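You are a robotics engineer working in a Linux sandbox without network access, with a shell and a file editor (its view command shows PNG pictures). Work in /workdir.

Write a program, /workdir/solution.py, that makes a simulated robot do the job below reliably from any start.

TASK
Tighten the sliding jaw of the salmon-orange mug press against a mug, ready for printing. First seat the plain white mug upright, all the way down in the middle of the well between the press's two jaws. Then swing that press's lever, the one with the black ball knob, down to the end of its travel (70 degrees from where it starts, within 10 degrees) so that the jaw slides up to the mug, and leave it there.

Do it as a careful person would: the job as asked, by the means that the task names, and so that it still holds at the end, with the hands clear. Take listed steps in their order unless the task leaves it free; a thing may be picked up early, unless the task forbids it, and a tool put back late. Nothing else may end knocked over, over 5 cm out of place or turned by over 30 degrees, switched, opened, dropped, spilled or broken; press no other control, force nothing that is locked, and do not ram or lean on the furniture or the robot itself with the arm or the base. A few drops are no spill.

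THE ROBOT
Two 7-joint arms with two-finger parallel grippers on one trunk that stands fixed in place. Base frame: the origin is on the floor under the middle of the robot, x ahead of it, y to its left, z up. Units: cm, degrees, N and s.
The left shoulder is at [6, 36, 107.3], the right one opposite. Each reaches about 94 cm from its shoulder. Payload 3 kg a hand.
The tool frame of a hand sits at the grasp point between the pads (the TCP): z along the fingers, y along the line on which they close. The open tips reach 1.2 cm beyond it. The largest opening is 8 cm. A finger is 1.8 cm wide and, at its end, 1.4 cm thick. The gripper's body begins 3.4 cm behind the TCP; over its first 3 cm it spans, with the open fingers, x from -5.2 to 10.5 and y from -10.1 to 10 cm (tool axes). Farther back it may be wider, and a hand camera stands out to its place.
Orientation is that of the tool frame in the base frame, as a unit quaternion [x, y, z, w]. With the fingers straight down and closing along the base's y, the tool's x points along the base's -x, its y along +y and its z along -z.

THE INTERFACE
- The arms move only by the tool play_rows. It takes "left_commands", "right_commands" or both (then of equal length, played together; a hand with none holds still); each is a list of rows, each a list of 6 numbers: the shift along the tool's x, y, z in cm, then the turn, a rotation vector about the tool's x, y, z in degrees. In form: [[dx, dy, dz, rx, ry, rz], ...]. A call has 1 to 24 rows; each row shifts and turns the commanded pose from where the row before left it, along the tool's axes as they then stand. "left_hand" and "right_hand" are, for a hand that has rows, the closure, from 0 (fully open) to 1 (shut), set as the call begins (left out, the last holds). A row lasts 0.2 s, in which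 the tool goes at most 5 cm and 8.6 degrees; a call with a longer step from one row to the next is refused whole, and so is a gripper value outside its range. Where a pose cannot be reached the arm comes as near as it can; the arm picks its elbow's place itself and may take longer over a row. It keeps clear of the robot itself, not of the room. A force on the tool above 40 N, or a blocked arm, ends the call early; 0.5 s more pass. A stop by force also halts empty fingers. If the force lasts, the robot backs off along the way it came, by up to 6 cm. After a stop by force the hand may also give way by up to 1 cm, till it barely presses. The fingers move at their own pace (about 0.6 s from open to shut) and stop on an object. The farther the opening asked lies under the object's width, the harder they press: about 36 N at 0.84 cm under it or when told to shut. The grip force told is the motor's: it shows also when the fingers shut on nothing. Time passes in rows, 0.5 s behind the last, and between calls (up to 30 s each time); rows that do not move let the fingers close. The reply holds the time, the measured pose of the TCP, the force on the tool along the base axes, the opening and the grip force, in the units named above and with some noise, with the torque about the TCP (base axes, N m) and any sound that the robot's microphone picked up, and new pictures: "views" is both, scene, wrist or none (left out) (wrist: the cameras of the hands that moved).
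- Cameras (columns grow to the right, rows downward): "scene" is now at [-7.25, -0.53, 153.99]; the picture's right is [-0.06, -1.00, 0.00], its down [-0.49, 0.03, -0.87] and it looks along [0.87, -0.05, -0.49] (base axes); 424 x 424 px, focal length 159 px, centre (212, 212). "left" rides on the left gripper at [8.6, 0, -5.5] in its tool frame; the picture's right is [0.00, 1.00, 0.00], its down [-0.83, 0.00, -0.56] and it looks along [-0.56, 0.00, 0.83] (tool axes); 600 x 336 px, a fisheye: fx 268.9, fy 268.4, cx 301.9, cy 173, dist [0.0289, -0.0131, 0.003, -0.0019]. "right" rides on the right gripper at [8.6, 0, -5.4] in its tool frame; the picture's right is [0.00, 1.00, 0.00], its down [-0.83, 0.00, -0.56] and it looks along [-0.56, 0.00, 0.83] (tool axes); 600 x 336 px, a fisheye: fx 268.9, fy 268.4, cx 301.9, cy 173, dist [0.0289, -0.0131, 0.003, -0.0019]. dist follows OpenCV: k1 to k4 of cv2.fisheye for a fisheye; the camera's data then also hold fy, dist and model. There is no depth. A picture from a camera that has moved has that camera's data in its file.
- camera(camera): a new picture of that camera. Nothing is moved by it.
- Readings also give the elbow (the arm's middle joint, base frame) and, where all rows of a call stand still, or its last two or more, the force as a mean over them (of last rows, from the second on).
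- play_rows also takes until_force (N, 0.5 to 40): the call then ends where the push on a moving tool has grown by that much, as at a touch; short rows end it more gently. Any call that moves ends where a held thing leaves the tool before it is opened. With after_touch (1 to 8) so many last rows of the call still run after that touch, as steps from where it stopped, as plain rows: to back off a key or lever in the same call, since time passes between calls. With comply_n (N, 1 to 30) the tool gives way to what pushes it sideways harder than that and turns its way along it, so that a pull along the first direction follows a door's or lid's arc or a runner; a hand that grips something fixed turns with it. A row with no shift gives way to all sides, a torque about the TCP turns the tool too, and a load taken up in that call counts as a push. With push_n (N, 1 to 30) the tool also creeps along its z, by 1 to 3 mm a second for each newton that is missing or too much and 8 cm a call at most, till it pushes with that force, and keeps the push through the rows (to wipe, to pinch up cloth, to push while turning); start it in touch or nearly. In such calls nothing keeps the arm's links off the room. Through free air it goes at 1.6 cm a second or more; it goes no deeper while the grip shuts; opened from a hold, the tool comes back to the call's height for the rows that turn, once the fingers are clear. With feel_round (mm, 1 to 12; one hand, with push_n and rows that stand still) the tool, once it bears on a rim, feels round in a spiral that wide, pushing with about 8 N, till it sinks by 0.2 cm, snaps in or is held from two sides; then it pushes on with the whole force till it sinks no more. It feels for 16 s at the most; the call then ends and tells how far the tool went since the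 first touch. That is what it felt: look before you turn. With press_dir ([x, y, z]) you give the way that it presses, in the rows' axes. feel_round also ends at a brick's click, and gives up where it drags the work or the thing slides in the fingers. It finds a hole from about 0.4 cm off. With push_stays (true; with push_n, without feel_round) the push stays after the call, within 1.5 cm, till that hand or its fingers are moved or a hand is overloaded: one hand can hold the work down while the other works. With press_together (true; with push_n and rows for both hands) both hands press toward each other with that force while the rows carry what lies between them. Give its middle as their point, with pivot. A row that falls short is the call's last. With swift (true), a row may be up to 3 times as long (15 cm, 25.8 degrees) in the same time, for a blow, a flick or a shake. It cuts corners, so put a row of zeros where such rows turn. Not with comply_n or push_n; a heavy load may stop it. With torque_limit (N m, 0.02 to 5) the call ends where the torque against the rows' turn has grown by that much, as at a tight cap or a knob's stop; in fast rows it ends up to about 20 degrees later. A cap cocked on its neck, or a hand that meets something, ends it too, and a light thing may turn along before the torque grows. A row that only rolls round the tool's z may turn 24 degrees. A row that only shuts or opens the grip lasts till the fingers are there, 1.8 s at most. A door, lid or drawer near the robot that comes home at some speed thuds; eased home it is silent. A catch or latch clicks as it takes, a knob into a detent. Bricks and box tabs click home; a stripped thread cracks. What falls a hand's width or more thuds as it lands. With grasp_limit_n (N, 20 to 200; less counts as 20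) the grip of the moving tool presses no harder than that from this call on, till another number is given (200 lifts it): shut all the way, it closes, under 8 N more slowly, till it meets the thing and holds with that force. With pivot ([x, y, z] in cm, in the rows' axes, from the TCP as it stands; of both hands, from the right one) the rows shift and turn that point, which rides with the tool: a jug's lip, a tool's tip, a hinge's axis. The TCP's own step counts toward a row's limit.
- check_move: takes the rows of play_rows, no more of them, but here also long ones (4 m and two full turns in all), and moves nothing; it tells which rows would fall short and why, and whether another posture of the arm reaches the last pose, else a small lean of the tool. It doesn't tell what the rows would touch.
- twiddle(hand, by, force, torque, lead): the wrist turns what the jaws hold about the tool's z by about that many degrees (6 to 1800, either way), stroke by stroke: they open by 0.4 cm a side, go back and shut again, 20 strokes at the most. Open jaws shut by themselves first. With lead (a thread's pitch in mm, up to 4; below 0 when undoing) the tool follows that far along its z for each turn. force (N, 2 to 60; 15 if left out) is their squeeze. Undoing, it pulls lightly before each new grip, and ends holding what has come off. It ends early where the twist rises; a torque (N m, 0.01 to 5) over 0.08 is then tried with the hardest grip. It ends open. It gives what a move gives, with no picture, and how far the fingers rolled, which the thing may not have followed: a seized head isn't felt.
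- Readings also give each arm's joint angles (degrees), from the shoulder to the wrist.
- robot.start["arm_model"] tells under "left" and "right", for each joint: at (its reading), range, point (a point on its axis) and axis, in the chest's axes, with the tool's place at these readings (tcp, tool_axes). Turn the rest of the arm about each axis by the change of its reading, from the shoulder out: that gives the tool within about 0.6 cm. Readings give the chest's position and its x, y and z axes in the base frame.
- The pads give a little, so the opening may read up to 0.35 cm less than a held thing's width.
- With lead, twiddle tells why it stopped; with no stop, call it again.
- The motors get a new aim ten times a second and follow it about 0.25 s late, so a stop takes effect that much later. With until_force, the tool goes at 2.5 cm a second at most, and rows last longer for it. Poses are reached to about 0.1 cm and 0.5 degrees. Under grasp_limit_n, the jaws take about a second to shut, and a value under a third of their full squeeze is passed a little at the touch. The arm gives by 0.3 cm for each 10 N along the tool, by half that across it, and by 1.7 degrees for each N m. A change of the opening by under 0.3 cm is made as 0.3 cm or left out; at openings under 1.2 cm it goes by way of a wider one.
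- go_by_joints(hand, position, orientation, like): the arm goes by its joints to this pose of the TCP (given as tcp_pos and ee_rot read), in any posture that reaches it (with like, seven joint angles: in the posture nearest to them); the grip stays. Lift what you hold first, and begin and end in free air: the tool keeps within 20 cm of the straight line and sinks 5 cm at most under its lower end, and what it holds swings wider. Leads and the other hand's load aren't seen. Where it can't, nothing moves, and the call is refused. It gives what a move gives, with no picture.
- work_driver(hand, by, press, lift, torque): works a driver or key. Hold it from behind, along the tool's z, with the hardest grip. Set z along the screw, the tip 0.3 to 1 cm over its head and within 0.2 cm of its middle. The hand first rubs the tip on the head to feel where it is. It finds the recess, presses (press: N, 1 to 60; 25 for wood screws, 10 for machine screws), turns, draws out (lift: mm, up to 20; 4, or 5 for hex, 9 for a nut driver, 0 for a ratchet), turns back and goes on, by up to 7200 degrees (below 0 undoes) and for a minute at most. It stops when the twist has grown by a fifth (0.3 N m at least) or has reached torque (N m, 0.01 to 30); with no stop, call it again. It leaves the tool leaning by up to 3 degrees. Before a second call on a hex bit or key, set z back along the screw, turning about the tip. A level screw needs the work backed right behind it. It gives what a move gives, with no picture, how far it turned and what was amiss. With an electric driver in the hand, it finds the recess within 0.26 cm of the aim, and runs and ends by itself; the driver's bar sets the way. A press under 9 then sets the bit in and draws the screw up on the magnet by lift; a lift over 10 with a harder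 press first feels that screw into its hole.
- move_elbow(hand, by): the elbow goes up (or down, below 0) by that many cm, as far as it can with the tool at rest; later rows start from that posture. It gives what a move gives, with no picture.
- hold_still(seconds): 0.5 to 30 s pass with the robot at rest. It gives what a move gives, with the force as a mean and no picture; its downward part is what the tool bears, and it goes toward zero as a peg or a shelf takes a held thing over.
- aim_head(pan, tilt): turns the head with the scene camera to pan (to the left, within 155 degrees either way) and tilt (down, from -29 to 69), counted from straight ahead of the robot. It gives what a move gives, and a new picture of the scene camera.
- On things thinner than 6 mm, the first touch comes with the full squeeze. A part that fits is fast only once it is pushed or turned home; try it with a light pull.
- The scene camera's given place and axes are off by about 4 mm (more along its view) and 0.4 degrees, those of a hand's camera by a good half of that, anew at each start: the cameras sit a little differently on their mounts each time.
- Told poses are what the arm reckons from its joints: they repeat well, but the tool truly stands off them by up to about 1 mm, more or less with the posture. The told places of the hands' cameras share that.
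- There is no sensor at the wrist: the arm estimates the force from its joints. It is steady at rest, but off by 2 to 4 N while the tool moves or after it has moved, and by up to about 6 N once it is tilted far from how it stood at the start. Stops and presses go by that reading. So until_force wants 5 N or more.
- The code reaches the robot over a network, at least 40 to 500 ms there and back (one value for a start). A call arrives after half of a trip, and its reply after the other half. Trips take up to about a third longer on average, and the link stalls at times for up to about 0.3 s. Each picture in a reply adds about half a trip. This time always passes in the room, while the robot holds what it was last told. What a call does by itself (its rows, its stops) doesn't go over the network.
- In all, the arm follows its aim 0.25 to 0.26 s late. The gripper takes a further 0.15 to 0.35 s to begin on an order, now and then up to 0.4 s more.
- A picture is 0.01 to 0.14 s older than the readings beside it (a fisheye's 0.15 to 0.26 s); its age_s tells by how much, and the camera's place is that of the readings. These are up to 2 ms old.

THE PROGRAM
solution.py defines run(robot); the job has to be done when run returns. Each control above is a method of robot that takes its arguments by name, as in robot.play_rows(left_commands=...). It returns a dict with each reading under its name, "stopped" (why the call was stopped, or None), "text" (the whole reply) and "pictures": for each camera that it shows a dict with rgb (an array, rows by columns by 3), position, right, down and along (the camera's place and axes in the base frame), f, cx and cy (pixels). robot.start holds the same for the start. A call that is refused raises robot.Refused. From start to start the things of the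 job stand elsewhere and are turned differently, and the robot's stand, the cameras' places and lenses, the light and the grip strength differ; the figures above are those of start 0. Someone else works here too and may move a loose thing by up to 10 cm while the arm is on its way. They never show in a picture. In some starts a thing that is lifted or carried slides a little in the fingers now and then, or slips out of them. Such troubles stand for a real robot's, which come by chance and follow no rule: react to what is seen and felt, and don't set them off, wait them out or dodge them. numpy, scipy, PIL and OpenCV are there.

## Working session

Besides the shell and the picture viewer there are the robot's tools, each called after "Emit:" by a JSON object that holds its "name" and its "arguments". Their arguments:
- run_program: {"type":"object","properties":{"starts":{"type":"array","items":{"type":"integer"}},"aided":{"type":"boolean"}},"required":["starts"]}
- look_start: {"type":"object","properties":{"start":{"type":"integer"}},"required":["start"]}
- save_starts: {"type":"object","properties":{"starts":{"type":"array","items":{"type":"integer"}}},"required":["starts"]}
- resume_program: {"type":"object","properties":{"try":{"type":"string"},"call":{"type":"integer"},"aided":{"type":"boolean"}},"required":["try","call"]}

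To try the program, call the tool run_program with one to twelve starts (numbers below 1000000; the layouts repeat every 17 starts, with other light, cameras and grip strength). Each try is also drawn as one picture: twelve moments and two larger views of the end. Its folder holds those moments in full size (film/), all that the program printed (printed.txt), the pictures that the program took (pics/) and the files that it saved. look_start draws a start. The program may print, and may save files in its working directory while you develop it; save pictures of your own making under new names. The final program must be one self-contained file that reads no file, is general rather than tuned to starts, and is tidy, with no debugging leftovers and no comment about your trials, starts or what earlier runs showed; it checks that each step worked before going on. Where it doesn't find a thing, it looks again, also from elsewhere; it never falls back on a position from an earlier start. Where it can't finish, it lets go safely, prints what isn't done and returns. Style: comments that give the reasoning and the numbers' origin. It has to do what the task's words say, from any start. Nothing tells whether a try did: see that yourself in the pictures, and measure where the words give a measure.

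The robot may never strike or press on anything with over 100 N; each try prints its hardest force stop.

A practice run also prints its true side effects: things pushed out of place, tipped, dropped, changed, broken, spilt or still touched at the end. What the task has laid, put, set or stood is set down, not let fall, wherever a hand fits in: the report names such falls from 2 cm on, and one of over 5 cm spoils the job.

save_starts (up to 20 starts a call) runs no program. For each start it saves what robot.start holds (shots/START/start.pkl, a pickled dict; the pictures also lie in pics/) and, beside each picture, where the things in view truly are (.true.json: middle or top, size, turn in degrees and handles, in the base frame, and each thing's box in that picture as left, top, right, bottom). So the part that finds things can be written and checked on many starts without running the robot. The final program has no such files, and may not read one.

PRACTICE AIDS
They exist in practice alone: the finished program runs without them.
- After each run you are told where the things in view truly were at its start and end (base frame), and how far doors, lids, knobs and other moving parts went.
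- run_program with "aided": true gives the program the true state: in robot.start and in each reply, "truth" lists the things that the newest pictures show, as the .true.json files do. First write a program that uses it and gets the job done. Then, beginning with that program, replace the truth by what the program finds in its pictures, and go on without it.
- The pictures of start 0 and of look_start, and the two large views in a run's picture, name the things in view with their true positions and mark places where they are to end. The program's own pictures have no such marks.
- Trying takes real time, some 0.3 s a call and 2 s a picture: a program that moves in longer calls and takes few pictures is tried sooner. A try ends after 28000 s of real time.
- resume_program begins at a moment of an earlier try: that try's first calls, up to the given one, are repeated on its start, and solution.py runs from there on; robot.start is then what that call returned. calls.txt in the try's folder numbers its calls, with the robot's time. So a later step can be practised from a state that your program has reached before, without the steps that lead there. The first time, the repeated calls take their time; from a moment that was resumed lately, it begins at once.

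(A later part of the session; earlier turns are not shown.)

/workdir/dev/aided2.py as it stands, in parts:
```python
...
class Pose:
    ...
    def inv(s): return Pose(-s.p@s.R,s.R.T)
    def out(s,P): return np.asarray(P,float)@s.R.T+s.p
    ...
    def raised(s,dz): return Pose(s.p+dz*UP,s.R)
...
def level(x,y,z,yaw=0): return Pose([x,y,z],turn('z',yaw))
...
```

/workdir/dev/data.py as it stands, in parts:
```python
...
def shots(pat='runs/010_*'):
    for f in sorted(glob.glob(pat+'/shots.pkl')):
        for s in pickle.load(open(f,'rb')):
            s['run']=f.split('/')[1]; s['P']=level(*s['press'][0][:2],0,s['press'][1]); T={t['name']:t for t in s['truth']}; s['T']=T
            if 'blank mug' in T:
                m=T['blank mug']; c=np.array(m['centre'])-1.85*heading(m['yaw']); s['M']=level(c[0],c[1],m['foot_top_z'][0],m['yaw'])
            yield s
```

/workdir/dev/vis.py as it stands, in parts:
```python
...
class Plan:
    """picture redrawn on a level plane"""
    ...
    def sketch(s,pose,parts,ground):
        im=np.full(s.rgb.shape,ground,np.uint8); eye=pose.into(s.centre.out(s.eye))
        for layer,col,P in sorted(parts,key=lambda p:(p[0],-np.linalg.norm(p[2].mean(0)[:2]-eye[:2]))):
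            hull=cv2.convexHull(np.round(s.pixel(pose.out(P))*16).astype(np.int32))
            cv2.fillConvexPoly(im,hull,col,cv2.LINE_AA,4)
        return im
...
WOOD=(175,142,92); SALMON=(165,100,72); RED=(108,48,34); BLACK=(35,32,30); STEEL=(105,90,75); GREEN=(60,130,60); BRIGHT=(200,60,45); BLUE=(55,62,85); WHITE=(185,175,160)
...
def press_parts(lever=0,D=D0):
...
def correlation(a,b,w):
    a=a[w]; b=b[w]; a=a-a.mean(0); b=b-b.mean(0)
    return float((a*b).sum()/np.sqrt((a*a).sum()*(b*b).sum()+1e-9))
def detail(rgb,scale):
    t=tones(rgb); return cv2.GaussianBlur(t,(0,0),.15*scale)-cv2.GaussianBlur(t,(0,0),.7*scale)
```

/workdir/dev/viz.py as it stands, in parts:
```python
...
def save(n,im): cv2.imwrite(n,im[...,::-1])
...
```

View /workdir/pics/v.png

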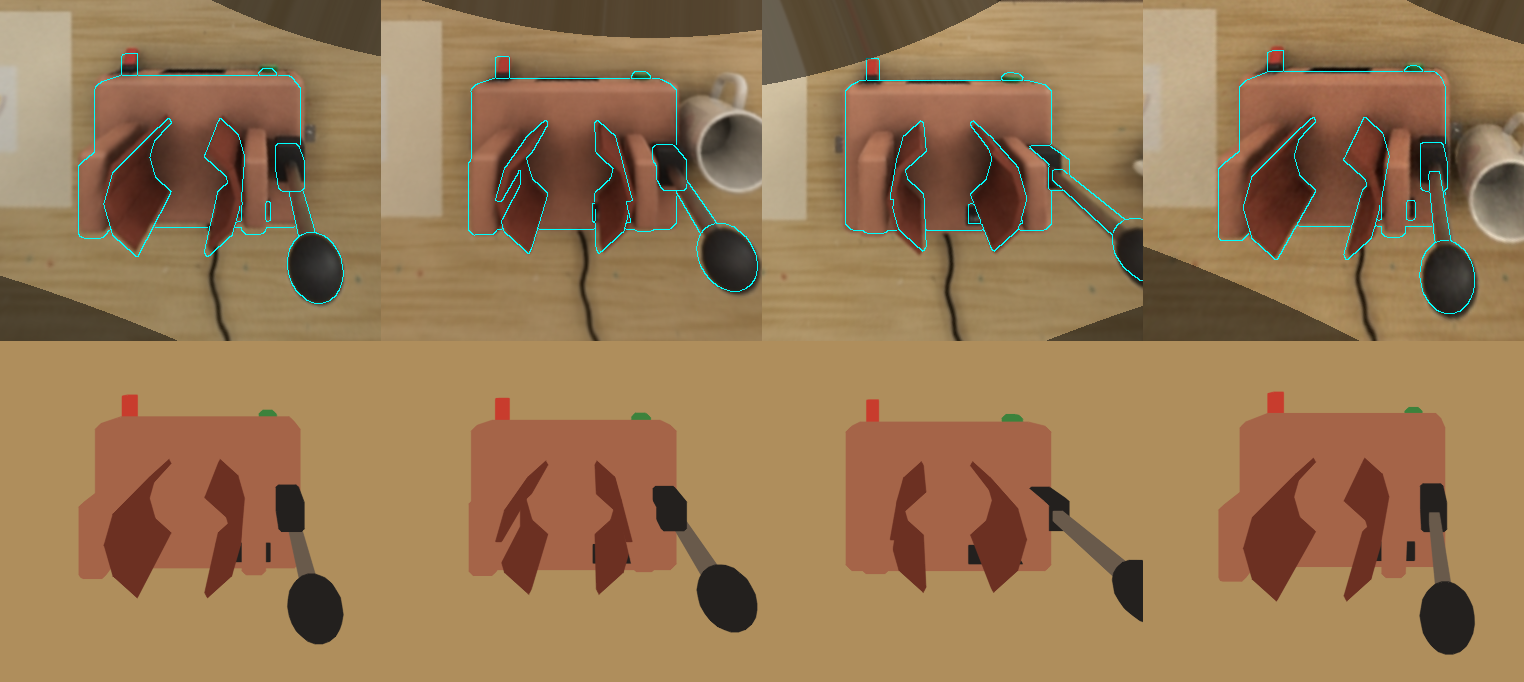

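```bash
cd /workdir; ls; ls dev runs; cat dev/aided2.py
```

```text
dev
pics
runs
shots
solution.py
start0
t0.py
t1.py
t2.py
t3.py
dev:
aided1.py
aided2.py
base.py
data.py
kin.py
vis.py
viz.py

runs:
002_start13
003_start16
004_start6
005_start2
006_start2
006_start3
007_start2
008_start2
009_start6
010_start0
010_start13
010_start14
010_start3
010_start4
010_start8
import itertools, pickle
import numpy as np, cv2
from scipy.spatial.transform import Rotation as Rot
np.set_printoptions(suppress=True)
UP=np.array([0,0,1.])
BENCH=88.; WELL_Z=94.; JAW_TOP=102.5; MUG_R=4.1; WALL_R=3.9; MUG_H=9.5
def heading(a): a=np.radians(a); return np.array([np.cos(a),np.sin(a),0])
def wrap(a): return (a+180)%360-180
def bearing(v): return np.degrees(np.arctan2(v[1],v[0]))
def turn(axis,a): return Rot.from_euler(axis,a,degrees=True).as_matrix()
DOWN=np.diag([1.,-1,-1])
class Pose:
    def __init__(s,p,R=np.eye(3)): s.p=np.asarray(p,float); s.R=R
    def __matmul__(s,o): return Pose(s.out(o.p),s.R@o.R)
    def inv(s): return Pose(-s.p@s.R,s.R.T)
    def out(s,P): return np.asarray(P,float)@s.R.T+s.p
    def into(s,P): return (np.asarray(P,float)-s.p)@s.R
    def raised(s,dz): return Pose(s.p+dz*UP,s.R)
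    @property
    def yaw(s): return bearing(s.R[:,0])
def level(x,y,z,yaw=0): return Pose([x,y,z],turn('z',yaw))
def shell(x0,x1,y0,y1,z0,z1):
    g=[np.linspace(a,b,int((b-a)/1.6)+2) for a,b in((x0,x1),(y0,y1),(z0,z1))]
    return np.array([(x,y,z) for x,y,z in itertools.product(*g) if (x in(x0,x1))+(y in(y0,y1))+(z in(z0,z1))>=2])
ring=np.array([heading(a) for a in range(0,360,15)])
FINGERS=np.vstack([shell(-.9,.9,-2.9,2.9,-.9,1.2),shell(-1.1,1.1,-4.1,4.1,-3.4,-2.5)])
HAND=np.vstack([shell(-2.2,2.2,-10.2,10.2,-10.3,-3.4),shell(-5.2,-2.2,-1.6,1.6,-8.3,-4.1),shell(2.2,10.5,-1.4,1.4,-9.3,-4.8),
   *[ring*4.7-z*UP for z in(11,13,15,17)],shell(4,9,-2.8,2.8,-15.5,-11)@turn('z',-45).T])
OBST=np.array([(-10.5,12.6,-8.2,8.2,94),(-7,8.4,-4.4,4.4,102.5),(10,12.2,-1.6,1.6,98.5),(9.4,12.6,-1.6,1.6,110.2),
   (37,55,-11.5,17,94),(39.5,52.5,-6,10,96),(40.5,51.5,1,16,112.5),(43.5,48.5,5,13,136)])
def clearance(P):
    P=P[...,None,:]
    du=np.maximum(np.maximum(OBST[:,0]-P[...,0],P[...,0]-OBST[:,1]),0); dv=np.maximum(np.maximum(OBST[:,2]-P[...,1],P[...,1]-OBST[:,3]),0)
    return np.maximum(np.hypot(du,dv),P[...,2]-OBST[:,4]).min()
class Arm:
    def __init__(s,robot,side):
        s.r=robot; s.side=side; s.take(robot.start)
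        m=robot.start['arm_model'][side]
        s.shoulder=np.array(robot.start['chest position'])+m['point'][0]
        lo,hi=m['range'][6]; s.mid=np.sign(m['axis'][6][2])*(lo+hi)/2; s.half=(hi-lo)/2
    def take(s,rep):
        s.last=rep; s.pose=Pose(rep[s.side+'_tcp_pos'],Rot.from_quat(rep[s.side+'_ee_rot']).as_matrix()); s.gap=rep[s.side+'_finger_gap']
        return rep
    def twist(s,P): return wrap(P.yaw-180-bearing(P.p-s.shoulder)-s.mid)
    def spare(s,P):
        z=P.R[:,2]; d=P.p-20.7*z-s.shoulder; al=d@z
        return 71.9-np.hypot(np.linalg.norm(d-al*z)-8.8,al)
    def near(s,P): return np.linalg.norm((P.p-20.7*P.R[:,2]-s.shoulder)[:2])
    def rows(s,A,B,step,rate,about):
        dy=s.twist(B)-s.twist(A)+wrap(bearing(B.p-s.shoulder)-bearing(A.p-s.shoulder))
        rest=Rot.from_matrix((turn('z',dy)@A.R).T@B.R).as_rotvec()
        a,b=A.out(about),B.out(about)
        n=max(1,int(np.ceil(max(np.linalg.norm(b-a)/step,(abs(dy)+np.degrees(np.linalg.norm(rest)))/rate))))
        out=[];last=A
        for t in np.arange(1,n+1)/n:
            R=turn('z',dy*t)@A.R@Rot.from_rotvec(rest*t).as_matrix(); P=Pose(a+(b-a)*t-R@about,R)
            d=last.inv()@P; out.append(np.r_[d.p,Rot.from_matrix(d.R).as_rotvec(degrees=True)].tolist()); last=P
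        return out
    def go(s,*poses,step=4.,rate=8.,about=np.zeros(3),**k):
        rows=[r for A,B in zip((s.pose,)+poses,poses) for r in s.rows(A,B,step,rate,about)]
        for i in range(0,len(rows),24):
            rep=s.take(s.r.play_rows(**{s.side+'_commands':rows[i:i+24]},**k))
            if rep['stopped']: print('  STOP',rep['stopped'][:110],s.pose.p[2]); return rep
        d=s.pose.inv()@poses[-1]; e=np.linalg.norm(d.p); er=np.degrees(Rot.from_matrix(d.R).magnitude())
        if e>.35 or er>1: print('  SHORT',np.round(poses[-1].p,2),'->',s.pose.p,'rot err %.1f'%er,rep[s.side+'_joint angles'])
        return rep
    def jaws(s,gap,n=4,**k):
        return s.take(s.r.play_rows(**{s.side+'_commands':[[0]*6]*n,s.side+'_hand':1-gap/8},**k))
def pinch(az,flip,lean):
    return Pose(WALL_R*heading(az)+(MUG_H-2.1+abs(lean)/40)*UP,turn('z',az-90*flip)@DOWN@turn('y',lean))
def pen(m): return np.inf if m<.15 else max(0,1-m)**2
CARRY=JAW_TOP+.9
def strain(arm,P): return pen(arm.spare(P)/1.5)+pen((arm.half-abs(arm.twist(P)))/25)+pen((arm.near(P)-20)/10)
AZ=np.arange(0,360,5); STYLES=list(itertools.product((1,-1),(0,12,-12,24,-24)))
def table(arm,press,x,y,z,top,pts):
    T=np.zeros((len(STYLES),len(AZ)))
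    for (i,st),(j,az) in itertools.product(enumerate(STYLES),enumerate(AZ)):
        P=level(x,y,z)@pinch(az,*st)
        T[i,j]=strain(arm,press@P.raised(top-z))+abs(st[1])/200
        if np.isfinite(T[i,j]): T[i,j]+=2*pen(clearance(P.out(pts))/2)
    return T
SPOT=(25,-10)
class Planner:
    def __init__(s,arm,press):
        s.arm,s.press=arm,press
        s.all=np.vstack([HAND,FINGERS])
        s.spot=table(arm,press,*SPOT,BENCH,BENCH+2,s.all)
        s.seat=table(arm,press,.6,0,WELL_Z,CARRY,HAND)+table(arm,press,8,-11,CARRY,CARRY,HAND)*.5+[pen((21-abs(abs(wrap(az))-81))/12) for az in AZ]
    def direct(s,pick,h):
        # pick az (rows) against seat az (columns)
        sep=np.array([pen((abs(wrap(az-h))-25)/20) for az in AZ])
        psi=np.abs(np.abs(wrap(h+AZ[None,:]-AZ[:,None]))-90)
        fit=np.where(psi>14,np.inf,(psi/20)**2)
        C=(pick+sep)[:,:,None]+fit+s.seat[:,None,:]
        i,j,k=np.unravel_index(C.argmin(),C.shape)
        return C[i,j,k],STYLES[i],AZ[j],AZ[k]
    def plan(s,mug):
        h=mug.yaw; pick=table(s.arm,s.press,*mug.p[:2],BENCH,BENCH+2,s.all)
        d=s.direct(pick,h)
        sep=np.array([pen((abs(wrap(az-h))-25)/20) for az in AZ])
        best=(np.inf,)
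        for k in range(0,len(AZ),2):
            C=pick+sep+np.roll(s.spot,-k,1); i,j=np.unravel_index(C.argmin(),C.shape)
            c=C[i,j]+s.direct(s.spot,h+AZ[k])[0]+.45+abs(wrap(AZ[k]))/2000
            if c<best[0]: best=(c,STYLES[i],AZ[j],AZ[j]+AZ[k])
        print('plan direct',d,'staged',best)
        ok=d[0]<=best[0]; c,st,a0,a1=d if ok else best
        return ok,pinch(a0-h,*st),h+a1-a0
def run(robot):
    shots=[]
    T={t['name']:t for t in robot.start['truth']}
    if 'mug press well' not in T: T['mug press well']={'top':[1,73,94],'yaw':0}
    press=level(*T['mug press well']['top'][:2],0,T['mug press well']['yaw'])
    side='right' if press.out([20,0,0])[1]<0 else 'left'
    a=Arm(robot,side); b=Arm(robot,'left' if side=='right' else 'right')
    b.go(Pose(b.shoulder+[32,0,25],turn('z',180)@DOWN))
    def look(tag):
        r=a.take(robot.hold_still(seconds=0.5))
        s='%-6s F%s gap %.2f'%(tag,r[side+'_force'],a.gap)
        r=robot.camera(camera=side)
        for t in r['truth']: T[t['name']]=t
        shots.append(dict(tag=tag,pic=r['pictures'][side],p=a.pose.p,R=a.pose.R,gap=a.gap,truth=r['truth'],press=(press.p,press.yaw)))
        pickle.dump(shots,open('shots.pkl','wb'))
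        m=T['blank mug']; c=press.into(np.array(m['centre'])-1.85*heading(m['yaw'])); h=wrap(m['yaw']-press.yaw)
        print(s,'| mug',c[:2].round(2),m['foot_top_z'],round(h),'tilt',m['tilt'],'lever',T.get('mug press clamp lever',{}).get('now'))
        return level(c[0],c[1],BENCH,h)
    def view(t,z,tag):
        d=t-a.shoulder; d[2]=0; d/=np.linalg.norm(d); P=Pose(np.r_[t[:2],z]-4*d,turn('z',bearing(-d))@DOWN)
        while a.spare(P)<1.5: P.p-=d*.5
        a.go(P); return look(tag)
    view(press.out([2,0,0]),120,'press')
    mug=view(press.out([25,0,0]),120,'over')
    pl=Planner(a,press)
    def carry(*places,**k): return a.go(*[press@P@G for P in places],about=G.inv().p,**k)
    for attempt in range(6):
        isdirect,G,h=pl.plan(mug)
        P=press@mug@G; hover=P.raised(17)
        while a.spare(hover)<.5: hover.p+=(a.shoulder-hover.p)*[.01,.01,0]
        a.go(Pose(np.r_[a.pose.p[:2],hover.p[2]],a.pose.R),hover,**{side+'_hand':1-3/8})
        m1=look('pre')
        if np.linalg.norm(m1.p-mug.p)>.5: mug=m1; continue
        r=a.go(P.raised(5),step=2,until_force=10)
        r=a.go(P,step=1.5,until_force=10)
        a.jaws(0); look('shut')
        carry(mug.raised(2),step=.7); look('lift')
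        carry(level(*SPOT,BENCH+2,mug.yaw),level(*SPOT,BENCH+2,h),step=1.5,rate=6); look('turned')
        if a.gap<.1: a.go(a.pose.raised(18)); mug=view(press.out([25,0,0]),120,'over'); continue
        if isdirect: break
        carry(level(*SPOT,BENCH-1,h),step=.25,until_force=6); look('set')
        a.jaws(3); a.go(a.pose.raised(17)); mug=look('left')
    carry(level(*SPOT,CARRY,h),level(8,-11,CARRY,h),level(.8,0,CARRY,h),step=2); look('above')
    carry(level(.8,0,WELL_Z+1,h),step=1,until_force=8); look('in')
    carry(level(.3,0,WELL_Z+.8,h),level(.3,0,WELL_Z-1,h),step=.25,until_force=6); look('seat')
    a.jaws(2); a.go(a.pose.raised(9),step=2); look('freed')
    for lean in (0,10,20,30):
        R=press.R@turn('z',-90)@DOWN@turn('y',-lean)
        def ball(ang): t=np.radians(ang); return Pose(press.out([11,-12*np.sin(t),96.5+12*np.cos(t)]),R)
        up=ball(0)@Pose([0,0,-5])
        if a.spare(up)>1.5: break
    print('lean',lean)
    back=Pose(press.out([5,-8,116]),a.pose.R)
    a.go(back,Pose(back.p,R),up,**{side+'_hand':.2}); look('knob')
    a.go(ball(0),step=1.5,until_force=10)
    a.jaws(0,6)
    a.go(*[ball(x) for x in range(4,53,4)],until_force=25)
    a.go(*[ball(x) for x in range(53,75)],until_force=15); look('pushed')
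    a.jaws(6.5); a.go(a.pose.raised(12)); look('let')
    view(press.out([6,-4,0]),118,'end')
```

```bash
cd /workdir; cat dev/vis.py; cat dev/data.py; cat dev/viz.py; cat dev/base.py | head -60
```

```text
import itertools
import numpy as np, cv2
from scipy.optimize import minimize
from scipy.spatial.transform import Rotation as Rot
from dev.aided2 import Pose, level, heading, turn, wrap, bearing, UP, DOWN
BENCH=88.; WELL_Z=94.; MUG_R=4.1; MUG_H=9.5
def project(pic,P):
    d=np.asarray(P,float)-pic['position']
    x,y,z=d@pic['right'],d@pic['down'],d@pic['along']
    r=np.hypot(x,y)+1e-9; th=np.arctan2(r,z)
    if pic.get('model')=='fisheye':
        th=np.minimum(th,1.5); s=th*np.polyval([*pic['dist'][::-1],1],th*th)/r
    else: s=np.tan(np.minimum(th,1.5))/r
    return np.stack([pic['cx']+pic['f']*x*s,pic['cy']+pic.get('fy',pic['f'])*y*s],-1)
def usable(pic,uv):
    h,w=pic['rgb'].shape[:2]; u,v=uv[...,0],uv[...,1]
    ok=(u>1)&(u<w-2)&(v>1)&(v<h-2)
    if pic.get('model')=='fisheye': ok&=np.hypot(u-pic['cx'],v-pic['cy'])<1.08*pic['f']
    return ok
class Plan:
    """picture redrawn on a level plane"""
    def __init__(s,pic,centre,half,scale):
        s.centre=centre; s.scale=scale; s.eye=centre.into(pic['position']); s.half=np.array(half,float)
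        g=np.meshgrid(*[np.arange(-h*scale,h*scale+1)/scale for h in half])
        uv=project(pic,centre.out(np.stack([*g,0*g[0]],-1))).astype(np.float32)
        s.rgb=cv2.remap(cv2.GaussianBlur(pic['rgb'],(0,0),.7),uv,None,cv2.INTER_LINEAR,borderMode=cv2.BORDER_REPLICATE); s.seen=usable(pic,uv)
        if pic.get('model')=='fisheye': s.seen&=(uv[...,1]<pic['cy']+.24*pic['f'])
    def pixel(s,P):
        d=s.centre.into(P)-s.eye
        return (s.eye[:2]-d[...,:2]*s.eye[2]/np.minimum(d[...,2:],-1)+s.half)*s.scale
    def place(s,col,row): return s.centre.out([col/s.scale-s.half[0],row/s.scale-s.half[1],0])
    def sketch(s,pose,parts,ground):
        im=np.full(s.rgb.shape,ground,np.uint8); eye=pose.into(s.centre.out(s.eye))
        for layer,col,P in sorted(parts,key=lambda p:(p[0],-np.linalg.norm(p[2].mean(0)[:2]-eye[:2]))):
            hull=cv2.convexHull(np.round(s.pixel(pose.out(P))*16).astype(np.int32))
            cv2.fillConvexPoly(im,hull,col,cv2.LINE_AA,4)
        return im
def tones(rgb):
    l=np.log(rgb.astype(np.float32)+12)
    return np.stack([l[...,0]-l[...,1],l[...,1]-l[...,2],.3*l[...,1]],-1)
def box(u0,u1,v0,v1,z0,z1,r=0):
    e=np.array([[u0,u1],[v0,v1],[z0,z1]],float)
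    if not r: return np.array(list(itertools.product(*e)))
    return np.vstack([list(itertools.product(*(e+r*np.outer(np.arange(3)!=k,[1,-1])))) for k in range(3)])
SPHERE=np.array([np.cos(e)*heading(a)+np.sin(e)*UP for a in range(0,360,20) for e in np.radians(np.arange(-80,81,20))])
WOOD=(175,142,92); SALMON=(165,100,72); RED=(108,48,34); BLACK=(35,32,30); STEEL=(105,90,75); GREEN=(60,130,60); BRIGHT=(200,60,45); BLUE=(55,62,85); WHITE=(185,175,160)
D0=dict(u0=-10.5,u1=12.5,v=8.1,rb=.6,ri=4.26,ro=4.7,ang=64,off=1.55,top=102.5,p0=-7.1,p1=-4.9,pv=3.1,pt=102.2,s0=6.4,s1=8.3,sv=2.8,b0=9.8,b1=12.2,bv=1.5,bt=98,ball=1.6,bz=108.5,bu=11)
def press_parts(lever=0,D=D0):
    slide=lever*2.05/70
    parts=[(0,SALMON,box(D['u0'],D['u1'],-D['v'],D['v'],88,94,D['rb'])),(1,BLACK,box(3.2,9.1,5,7,94,94)),
       (-1,BLACK,box(-3,5,-8.1,-8.1,89.5,92.5)),(-1,BRIGHT,box(-8.6,-7.4,-11,-8,89.6,91)),(-1,GREEN,box(8,10,-9.2,-8,90,92,.4)),
       (2,SALMON,box(D['p0'],D['p1'],-D['pv'],D['pv'],94,D['pt'],.3)),(2,SALMON,box(D['s0']-slide,D['s1']-slide,-D['sv'],D['sv'],94,D['pt'],.3)),
       (2,BLACK,box(D['b0'],D['b1'],-D['bv'],D['bv'],94,D['bt'],.2))]
    for side,off in((-1,0),(1,D['off']-slide)):
        for k in range(-2,2):
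            parts.append((2,RED,np.array([side*r*heading(D['ang']/2*j)+[off,0,z] for r in(D['ri'],D['ro']) for j in(k,k+1) for z in(94,D['top'])])))
    arm=Pose([D['bu'],0,96.5],turn('x',lever))
    parts+=[(2,STEEL,arm.out(box(-.45,.45,-.45,.45,1.6,11))),(3,BLACK,arm.out(SPHERE*D['ball']+(D['bz']-96.5)*UP))]
    return parts
def correlation(a,b,w):
    a=a[w]; b=b[w]; a=a-a.mean(0); b=b-b.mean(0)
    return float((a*b).sum()/np.sqrt((a*a).sum()*(b*b).sum()+1e-9))
def detail(rgb,scale):
    t=tones(rgb); return cv2.GaussianBlur(t,(0,0),.15*scale)-cv2.GaussianBlur(t,(0,0),.7*scale)
import pickle, glob, numpy as np
from dev.vis import *
def shots(pat='runs/010_*'):
    for f in sorted(glob.glob(pat+'/shots.pkl')):
        for s in pickle.load(open(f,'rb')):
            s['run']=f.split('/')[1]; s['P']=level(*s['press'][0][:2],0,s['press'][1]); T={t['name']:t for t in s['truth']}; s['T']=T
            if 'blank mug' in T:
                m=T['blank mug']; c=np.array(m['centre'])-1.85*heading(m['yaw']); s['M']=level(c[0],c[1],m['foot_top_z'][0],m['yaw'])
            yield s
import numpy as np, cv2, pickle, json, glob
UP=np.array([0,0,1.])
def project(pic,P):
    d=np.asarray(P,float)-pic['position']
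    x=d@np.asarray(pic['right']); y=d@np.asarray(pic['down']); z=d@np.asarray(pic['along'])
    if 'dist' in pic and pic['dist'] is not None:
        r=np.hypot(x,y)+1e-9; th=np.arctan2(r,z); k=pic['dist']; t2=th*th
        s=th*(1+t2*(k[0]+t2*(k[1]+t2*(k[2]+t2*k[3]))))/r
        return np.stack([pic['cx']+pic['f']*x*s,pic['cy']+pic['fy']*y*s],-1)
    return np.stack([pic['cx']+pic['f']*x/z,pic['cy']+pic['f']*y/z],-1)
def ortho(pic,o,ex,ey,xr,yr,ppc=30,grid=True):
    xs=np.arange(xr[0],xr[1],1/ppc); ys=np.arange(yr[0],yr[1],1/ppc)
    X,Y=np.meshgrid(xs,ys)
    uv=project(pic,o+X[...,None]*ex+Y[...,None]*ey).astype(np.float32)
    im=cv2.remap(pic['rgb'],uv[...,0],uv[...,1],cv2.INTER_CUBIC)
    im=np.clip(im*1.35,0,255).astype(np.uint8)
    if grid:
        for x in range(int(np.ceil(xr[0])),int(xr[1])):
            for y in range(int(np.ceil(yr[0])),int(yr[1])):
                c=(0,255,255) if (x%5==0 and y%5==0) else (255,255,255)
                if x==0 and y==0: c=(0,255,0)
                cv2.circle(im,(int(round((x-xr[0])*ppc)),int(round((y-yr[0])*ppc))),2 if c!=(255,255,255) else 1,c,-1)
    return im
def save(n,im): cv2.imwrite(n,im[...,::-1])
def loadpic(png):
    p=json.load(open(png[:-4]+'.json'))
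    for k in ('position','right','down','along','dist'):
        if k in p: p[k]=np.array(p[k])
    p['rgb']=cv2.imread(png)[...,::-1].copy(); return p
import numpy as np, cv2, pickle
from scipy.spatial.transform import Rotation as Rot
UP=np.array([0,0,1.])
def unit(v):
    v=np.asarray(v,float); return v/np.linalg.norm(v)
def frame(z,x):
    z=unit(z); x=np.asarray(x,float); x=unit(x-z*(x@z)); return np.column_stack([x,np.cross(z,x),z])
class Arm:
    def __init__(s,robot,side):
        s.r=robot; s.side=side; s.take(robot.start)
    def take(s,rep):
        s.last=rep
        if s.side+'_tcp_pos' in rep:
            s.p=np.array(rep[s.side+'_tcp_pos'],float); s.R=Rot.from_quat(rep[s.side+'_ee_rot']).as_matrix()
        return rep
    def rows(s,p0,R0,p1,R1,step=4.5,turn=8):
        rv=Rot.from_matrix(R0.T@R1).as_rotvec()
        n=max(1,int(np.ceil(max(np.linalg.norm(p1-p0)/step,np.degrees(np.linalg.norm(rv))/turn))))
        out=[];R=R0
        for i in range(n):
            out.append([float(v) for v in np.r_[R.T@(p1-p0)/n,np.degrees(rv)/n]])
            R=R@Rot.from_rotvec(rv/n).as_matrix()
        return out
    def go(s,p,R,step=4.5,turn=8,**k):
        rows=s.rows(s.p,s.R,np.asarray(p,float),R,step,turn)
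        for i in range(0,len(rows),24):
            rep=s.take(s.r.play_rows(**{s.side+'_commands':rows[i:i+24]},**k))
            if rep['stopped']: print('STOP',rep['stopped']); break
        print('go',np.round(p,2),'->',s.p,'rot err',np.round(np.degrees(Rot.from_matrix(R.T@s.R).magnitude()),2),rep[s.side+'_joint angles'])
        return rep
```

```bash
cd /workdir; cat > t4.py <<'E'
from dev.data import *
from dev.viz import save
S=[s for s in shots('runs/010_start8')]
print([s['tag'] for s in S])
pick=[s for s in S if s['tag'] in('press','over','pre','turned','above','seat','freed','end')][-9:]
ims=[cv2.putText(s['pic']['rgb'].copy(),s['tag'],(10,30),0,1,(255,255,0),2) for s in pick]
while len(ims)%3: ims.append(ims[0]*0)
save('pics/a.png',np.vstack([np.hstack(ims[i:i+3]) for i in range(0,len(ims),3)]))
E
python t4.py; python - <<'E'
import json
print(json.dumps(json.load(open('/workdir/shots/0/pics/000_scene.true.json')))[:3000])
E
```

```text
['press', 'over', 'pre', 'shut', 'lift', 'turned', 'above', 'in', 'seat', 'freed', 'knob', 'pushed', 'let', 'end']
{"time_s": 0.0, "things": [{"name": "blank mug", "centre": [80.0, -38.4, 92.7], "size": [11.9, 8.2, 9.5], "yaw": -20.0, "tilt": 0, "foot_top_z": [88.0, 97.5], "handles": [[84.9, -40.2, 93.4]], "box": [253, 217, 268, 236]}, {"name": "mug press well", "top": [78.0, -6.0, 94.0], "size": [8.6, 8.6], "yaw": -90.0}, {"name": "mug press clamp lever", "centre": [78.0, -17.0, 106.2], "handles": [[78.0, -17.0, 108.5]], "moves": "turns", "axis": [0.0, -1.0, 0.0], "pivot": [78.0, -17.0, 96.5], "now": 0.0, "shut_open": [0.0, 70.0], "box": [229, 203, 234, 223]}, {"name": "foil press lever", "centre": [88.7, -52.0, 128.9], "handles": [[89.1, -52.0, 131.2]], "moves": "turns", "axis": [0.0, -1.0, 0.0], "pivot": [86.0, -52.0, 113.5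], "now": -0.0, "shut_open": [0.0, 80.0], "box": [280, 165, 290, 196]}]}
```

View /workdir/pics/a.png

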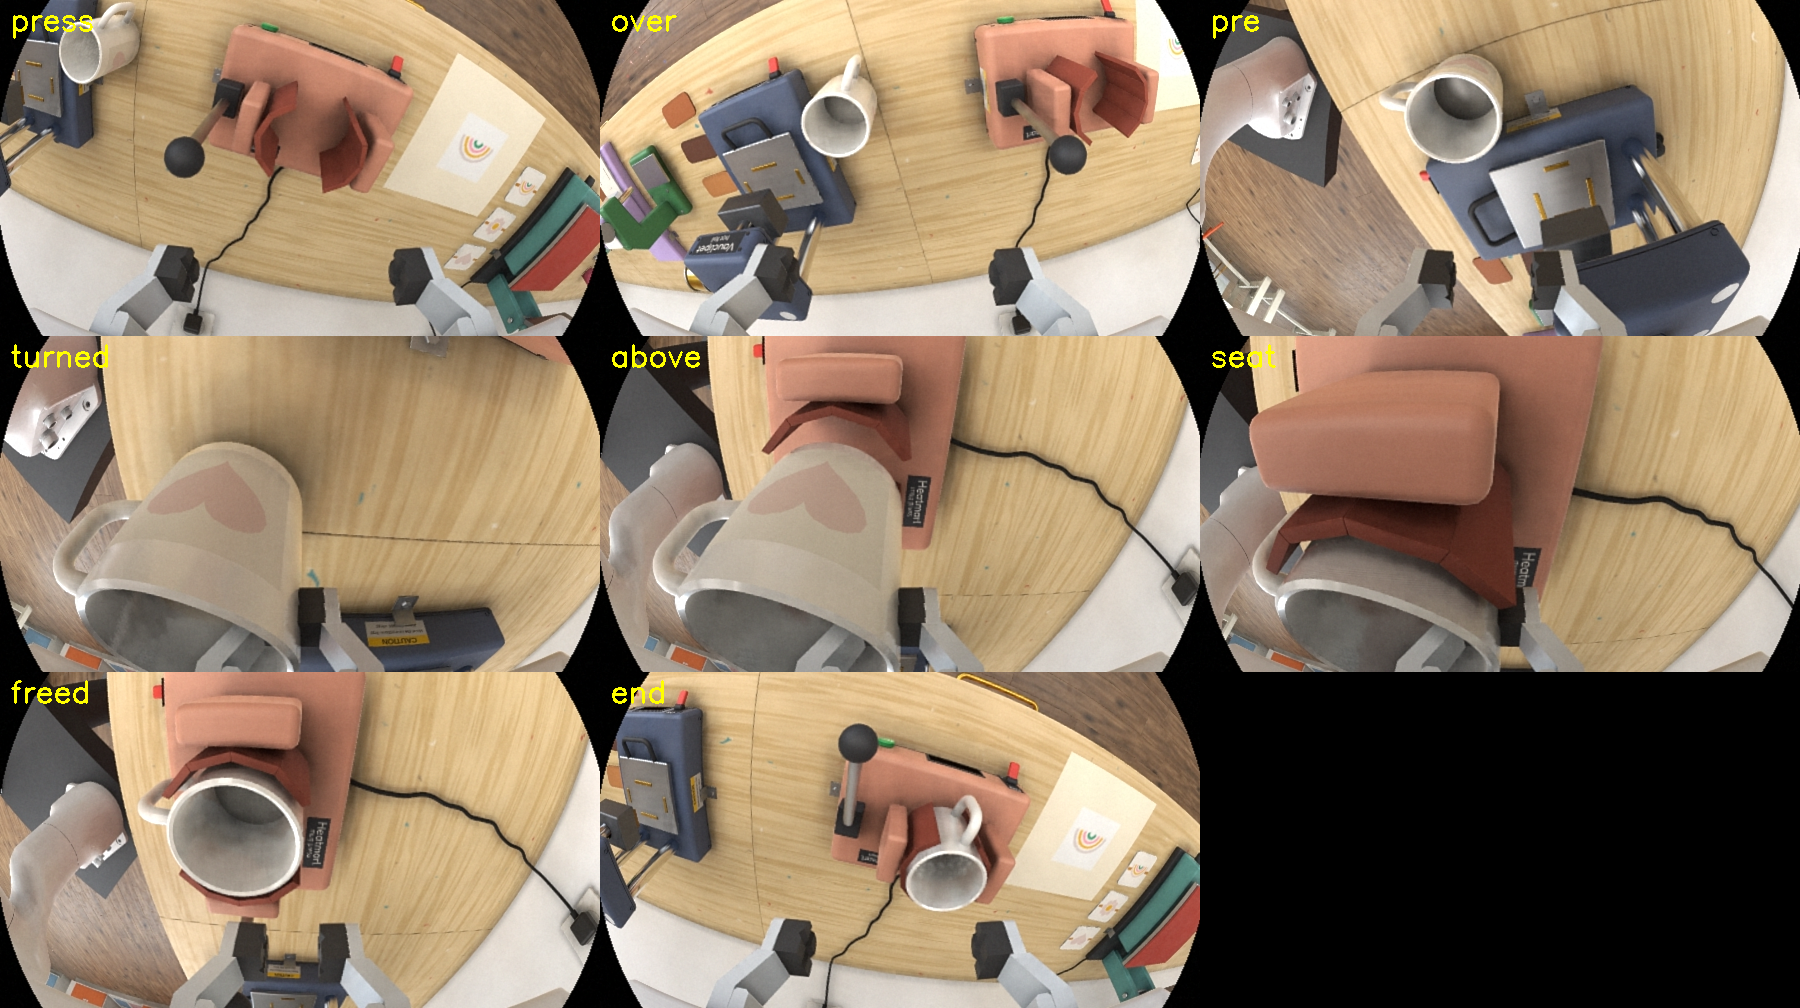

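```bash
cd /workdir; cat >> dev/vis.py <<'E'
def fit_model(pic,guess,parts,half=(17,15),scale=10,hide=None,step=1.,z=WELL_Z):
    plan=Plan(pic,guess.raised(z),half,scale); seen=detail(plan.rgb,scale)
    cover=plan.sketch(guess,[(0,(255,)*3,p[2]) for p in parts],0)[...,0]
    w=(cv2.dilate(cover,np.ones((int(2.4*scale)+1,)*2))>0)&plan.seen
    if hide is not None: w&=cv2.dilate(plan.sketch(Pose([0,0,0]),[(0,(255,)*3,p) for p in hide],0)[...,0],np.ones((scale+1,)*2))==0
    pose=lambda x: guess@level(x[0],x[1],0,5*x[2])
    r=minimize(lambda x:-correlation(seen,detail(plan.sketch(pose(x),parts,WOOD),scale),w),np.zeros(3),method='Nelder-Mead',options=dict(initial_simplex=np.vstack([np.zeros(3),np.eye(3)])*step,xatol=.02,fatol=1e-3))
    return pose(r.x),-r.fun
E
cat > t5.py <<'E'
from dev.data import *
import time
rng=np.random.default_rng(0)
for s in shots():
    if s['tag'] not in('press','over','above'): continue
    P=s['P']; out=[]
    for k in range(2):
        g=P@level(*rng.normal(0,.7,2),0,rng.normal(0,2)); t=time.time()
        F,c=fit_model(s['pic'],g,press_parts(),scale=8); d=P.inv()@F
        out.append('%5.2f %5.2f %5.1f c=%.2f t=%.1f'%(*d.p[:2],d.yaw,c,time.time()-t))
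    print(s['run'],s['tag'],' | '.join(out))
E
python t5.py
```

```text
010_start0 press  0.09 -0.50   1.2 c=0.61 t=0.5 |  0.06 -0.51   1.2 c=0.61 t=0.5
010_start0 over  0.61  3.31  -7.1 c=0.03 t=0.6 |  0.05 -0.60   0.5 c=0.56 t=0.4
010_start0 above -0.72 -0.11  -0.9 c=0.47 t=0.4 | -0.73 -0.11  -1.0 c=0.47 t=0.4
010_start13 press  0.16 -0.00   0.3 c=0.62 t=0.5 |  0.16 -0.06   0.3 c=0.60 t=0.7
010_start13 over  0.33 -0.02   0.2 c=0.59 t=0.4 |  0.33 -0.01   0.3 c=0.60 t=0.5
010_start13 above -0.21  0.15  -0.4 c=0.54 t=0.4 | -0.21  0.12  -0.2 c=0.53 t=0.4
010_start14 press -0.11  0.18   0.3 c=0.64 t=0.4 | -0.11  0.09   0.6 c=0.63 t=1.0
010_start14 over  2.51  0.41  -9.4 c=0.07 t=0.4 |  0.08  0.32   0.6 c=0.65 t=0.5
010_start14 above  2.16  2.41   0.3 c=0.03 t=0.5 |  0.03 -0.00   0.7 c=0.51 t=0.4
010_start3 press  0.09 -0.32   0.8 c=0.55 t=0.5 |  0.09 -0.32   0.8 c=0.54 t=0.4
010_start3 over -0.12 -0.44   0.2 c=0.53 t=0.4 | -0.14 -0.42   0.4 c=0.52 t=0.4
010_start3 above -0.19  1.59   0.2 c=0.07 t=0.5 | -0.74 -0.31  -1.0 c=0.43 t=0.4
010_start4 press -0.03 -1.73   9.4 c=0.18 t=0.6 | -0.14 -0.13   0.7 c=0.61 t=0.5
010_start4 over  0.22  2.85  -1.8 c=0.03 t=0.4 | -0.12 -0.11   0.3 c=0.56 t=0.3
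010_start4 above  0.04  1.54   0.6 c=0.09 t=0.3 |  0.74  0.45  -6.0 c=0.23 t=0.5
010_start8 press  0.34  0.16  -0.0 c=0.54 t=0.3 |  0.36  0.16   0.1 c=0.55 t=0.4
010_start8 over  0.28  0.07   0.0 c=0.56 t=0.4 |  0.24  0.08   0.3 c=0.56 t=0.5
010_start8 above -0.17 -0.35   0.4 c=0.54 t=0.4 | -0.15 -0.34   0.4 c=0.54 t=0.4
```

Emit:
{"name": "save_starts", "arguments": {"starts": [17,18,19,20,21,22,23,24,25,26,27,28,29,30,31,32,33]}}

```text
shots/17: start.pkl, pics/000_scene.true.json, pics/000_right.true.json, pics/000_left.true.json
shots/18: start.pkl, pics/000_scene.true.json, pics/000_right.true.json, pics/000_left.true.json
shots/19: start.pkl, pics/000_scene.true.json, pics/000_right.true.json, pics/000_left.true.json
shots/20: start.pkl, pics/000_scene.true.json, pics/000_right.true.json, pics/000_left.true.json
shots/21: start.pkl, pics/000_scene.true.json, pics/000_right.true.json, pics/000_left.true.json
shots/22: start.pkl, pics/000_scene.true.json, pics/000_right.true.json, pics/000_left.true.json
shots/23: start.pkl, pics/000_scene.true.json, pics/000_right.true.json, pics/000_left.true.json
shots/24: start.pkl, pics/000_scene.true.json, pics/000_right.true.json, pics/000_left.true.json
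shots/25: start.pkl, pics/000_scene.true.json, pics/000_right.true.json, pics/000_left.true.json
shots/26: start.pkl, pics/000_scene.true.json, pics/000_right.true.json, pics/000_left.true.json
shots/27: start.pkl, pics/000_scene.true.json, pics/000_right.true.json, pics/000_left.true.json
shots/28: start.pkl, pics/000_scene.true.json, pics/000_right.true.json, pics/000_left.true.json
shots/29: start.pkl, pics/000_scene.true.json, pics/000_right.true.json, pics/000_left.true.json
shots/30: start.pkl, pics/000_scene.true.json, pics/000_right.true.json, pics/000_left.true.json
shots/31: start.pkl, pics/000_scene.true.json, pics/000_right.true.json, pics/000_left.true.json
shots/32: start.pkl, pics/000_scene.true.json, pics/000_right.true.json, pics/000_left.true.json
shots/33: start.pkl, pics/000_scene.true.json, pics/000_right.true.json, pics/000_left.true.json
```

```bash
cd /workdir; cat > t6.py <<'E'
import pickle, numpy as np, cv2
from dev.viz import save
ims=[]
for k in (0,1,2,5,7,9,13,16):
    s=pickle.load(open(f'shots/{k}/start.pkl','rb'))
    ims.append(cv2.putText(s['pictures']['scene']['rgb'].copy(),str(k),(10,30),0,1,(255,255,0),2))
save('pics/a.png',np.vstack([np.hstack(ims[i:i+4]) for i in (0,4)]))
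E
python t6.py
```

```text
(no output)
```

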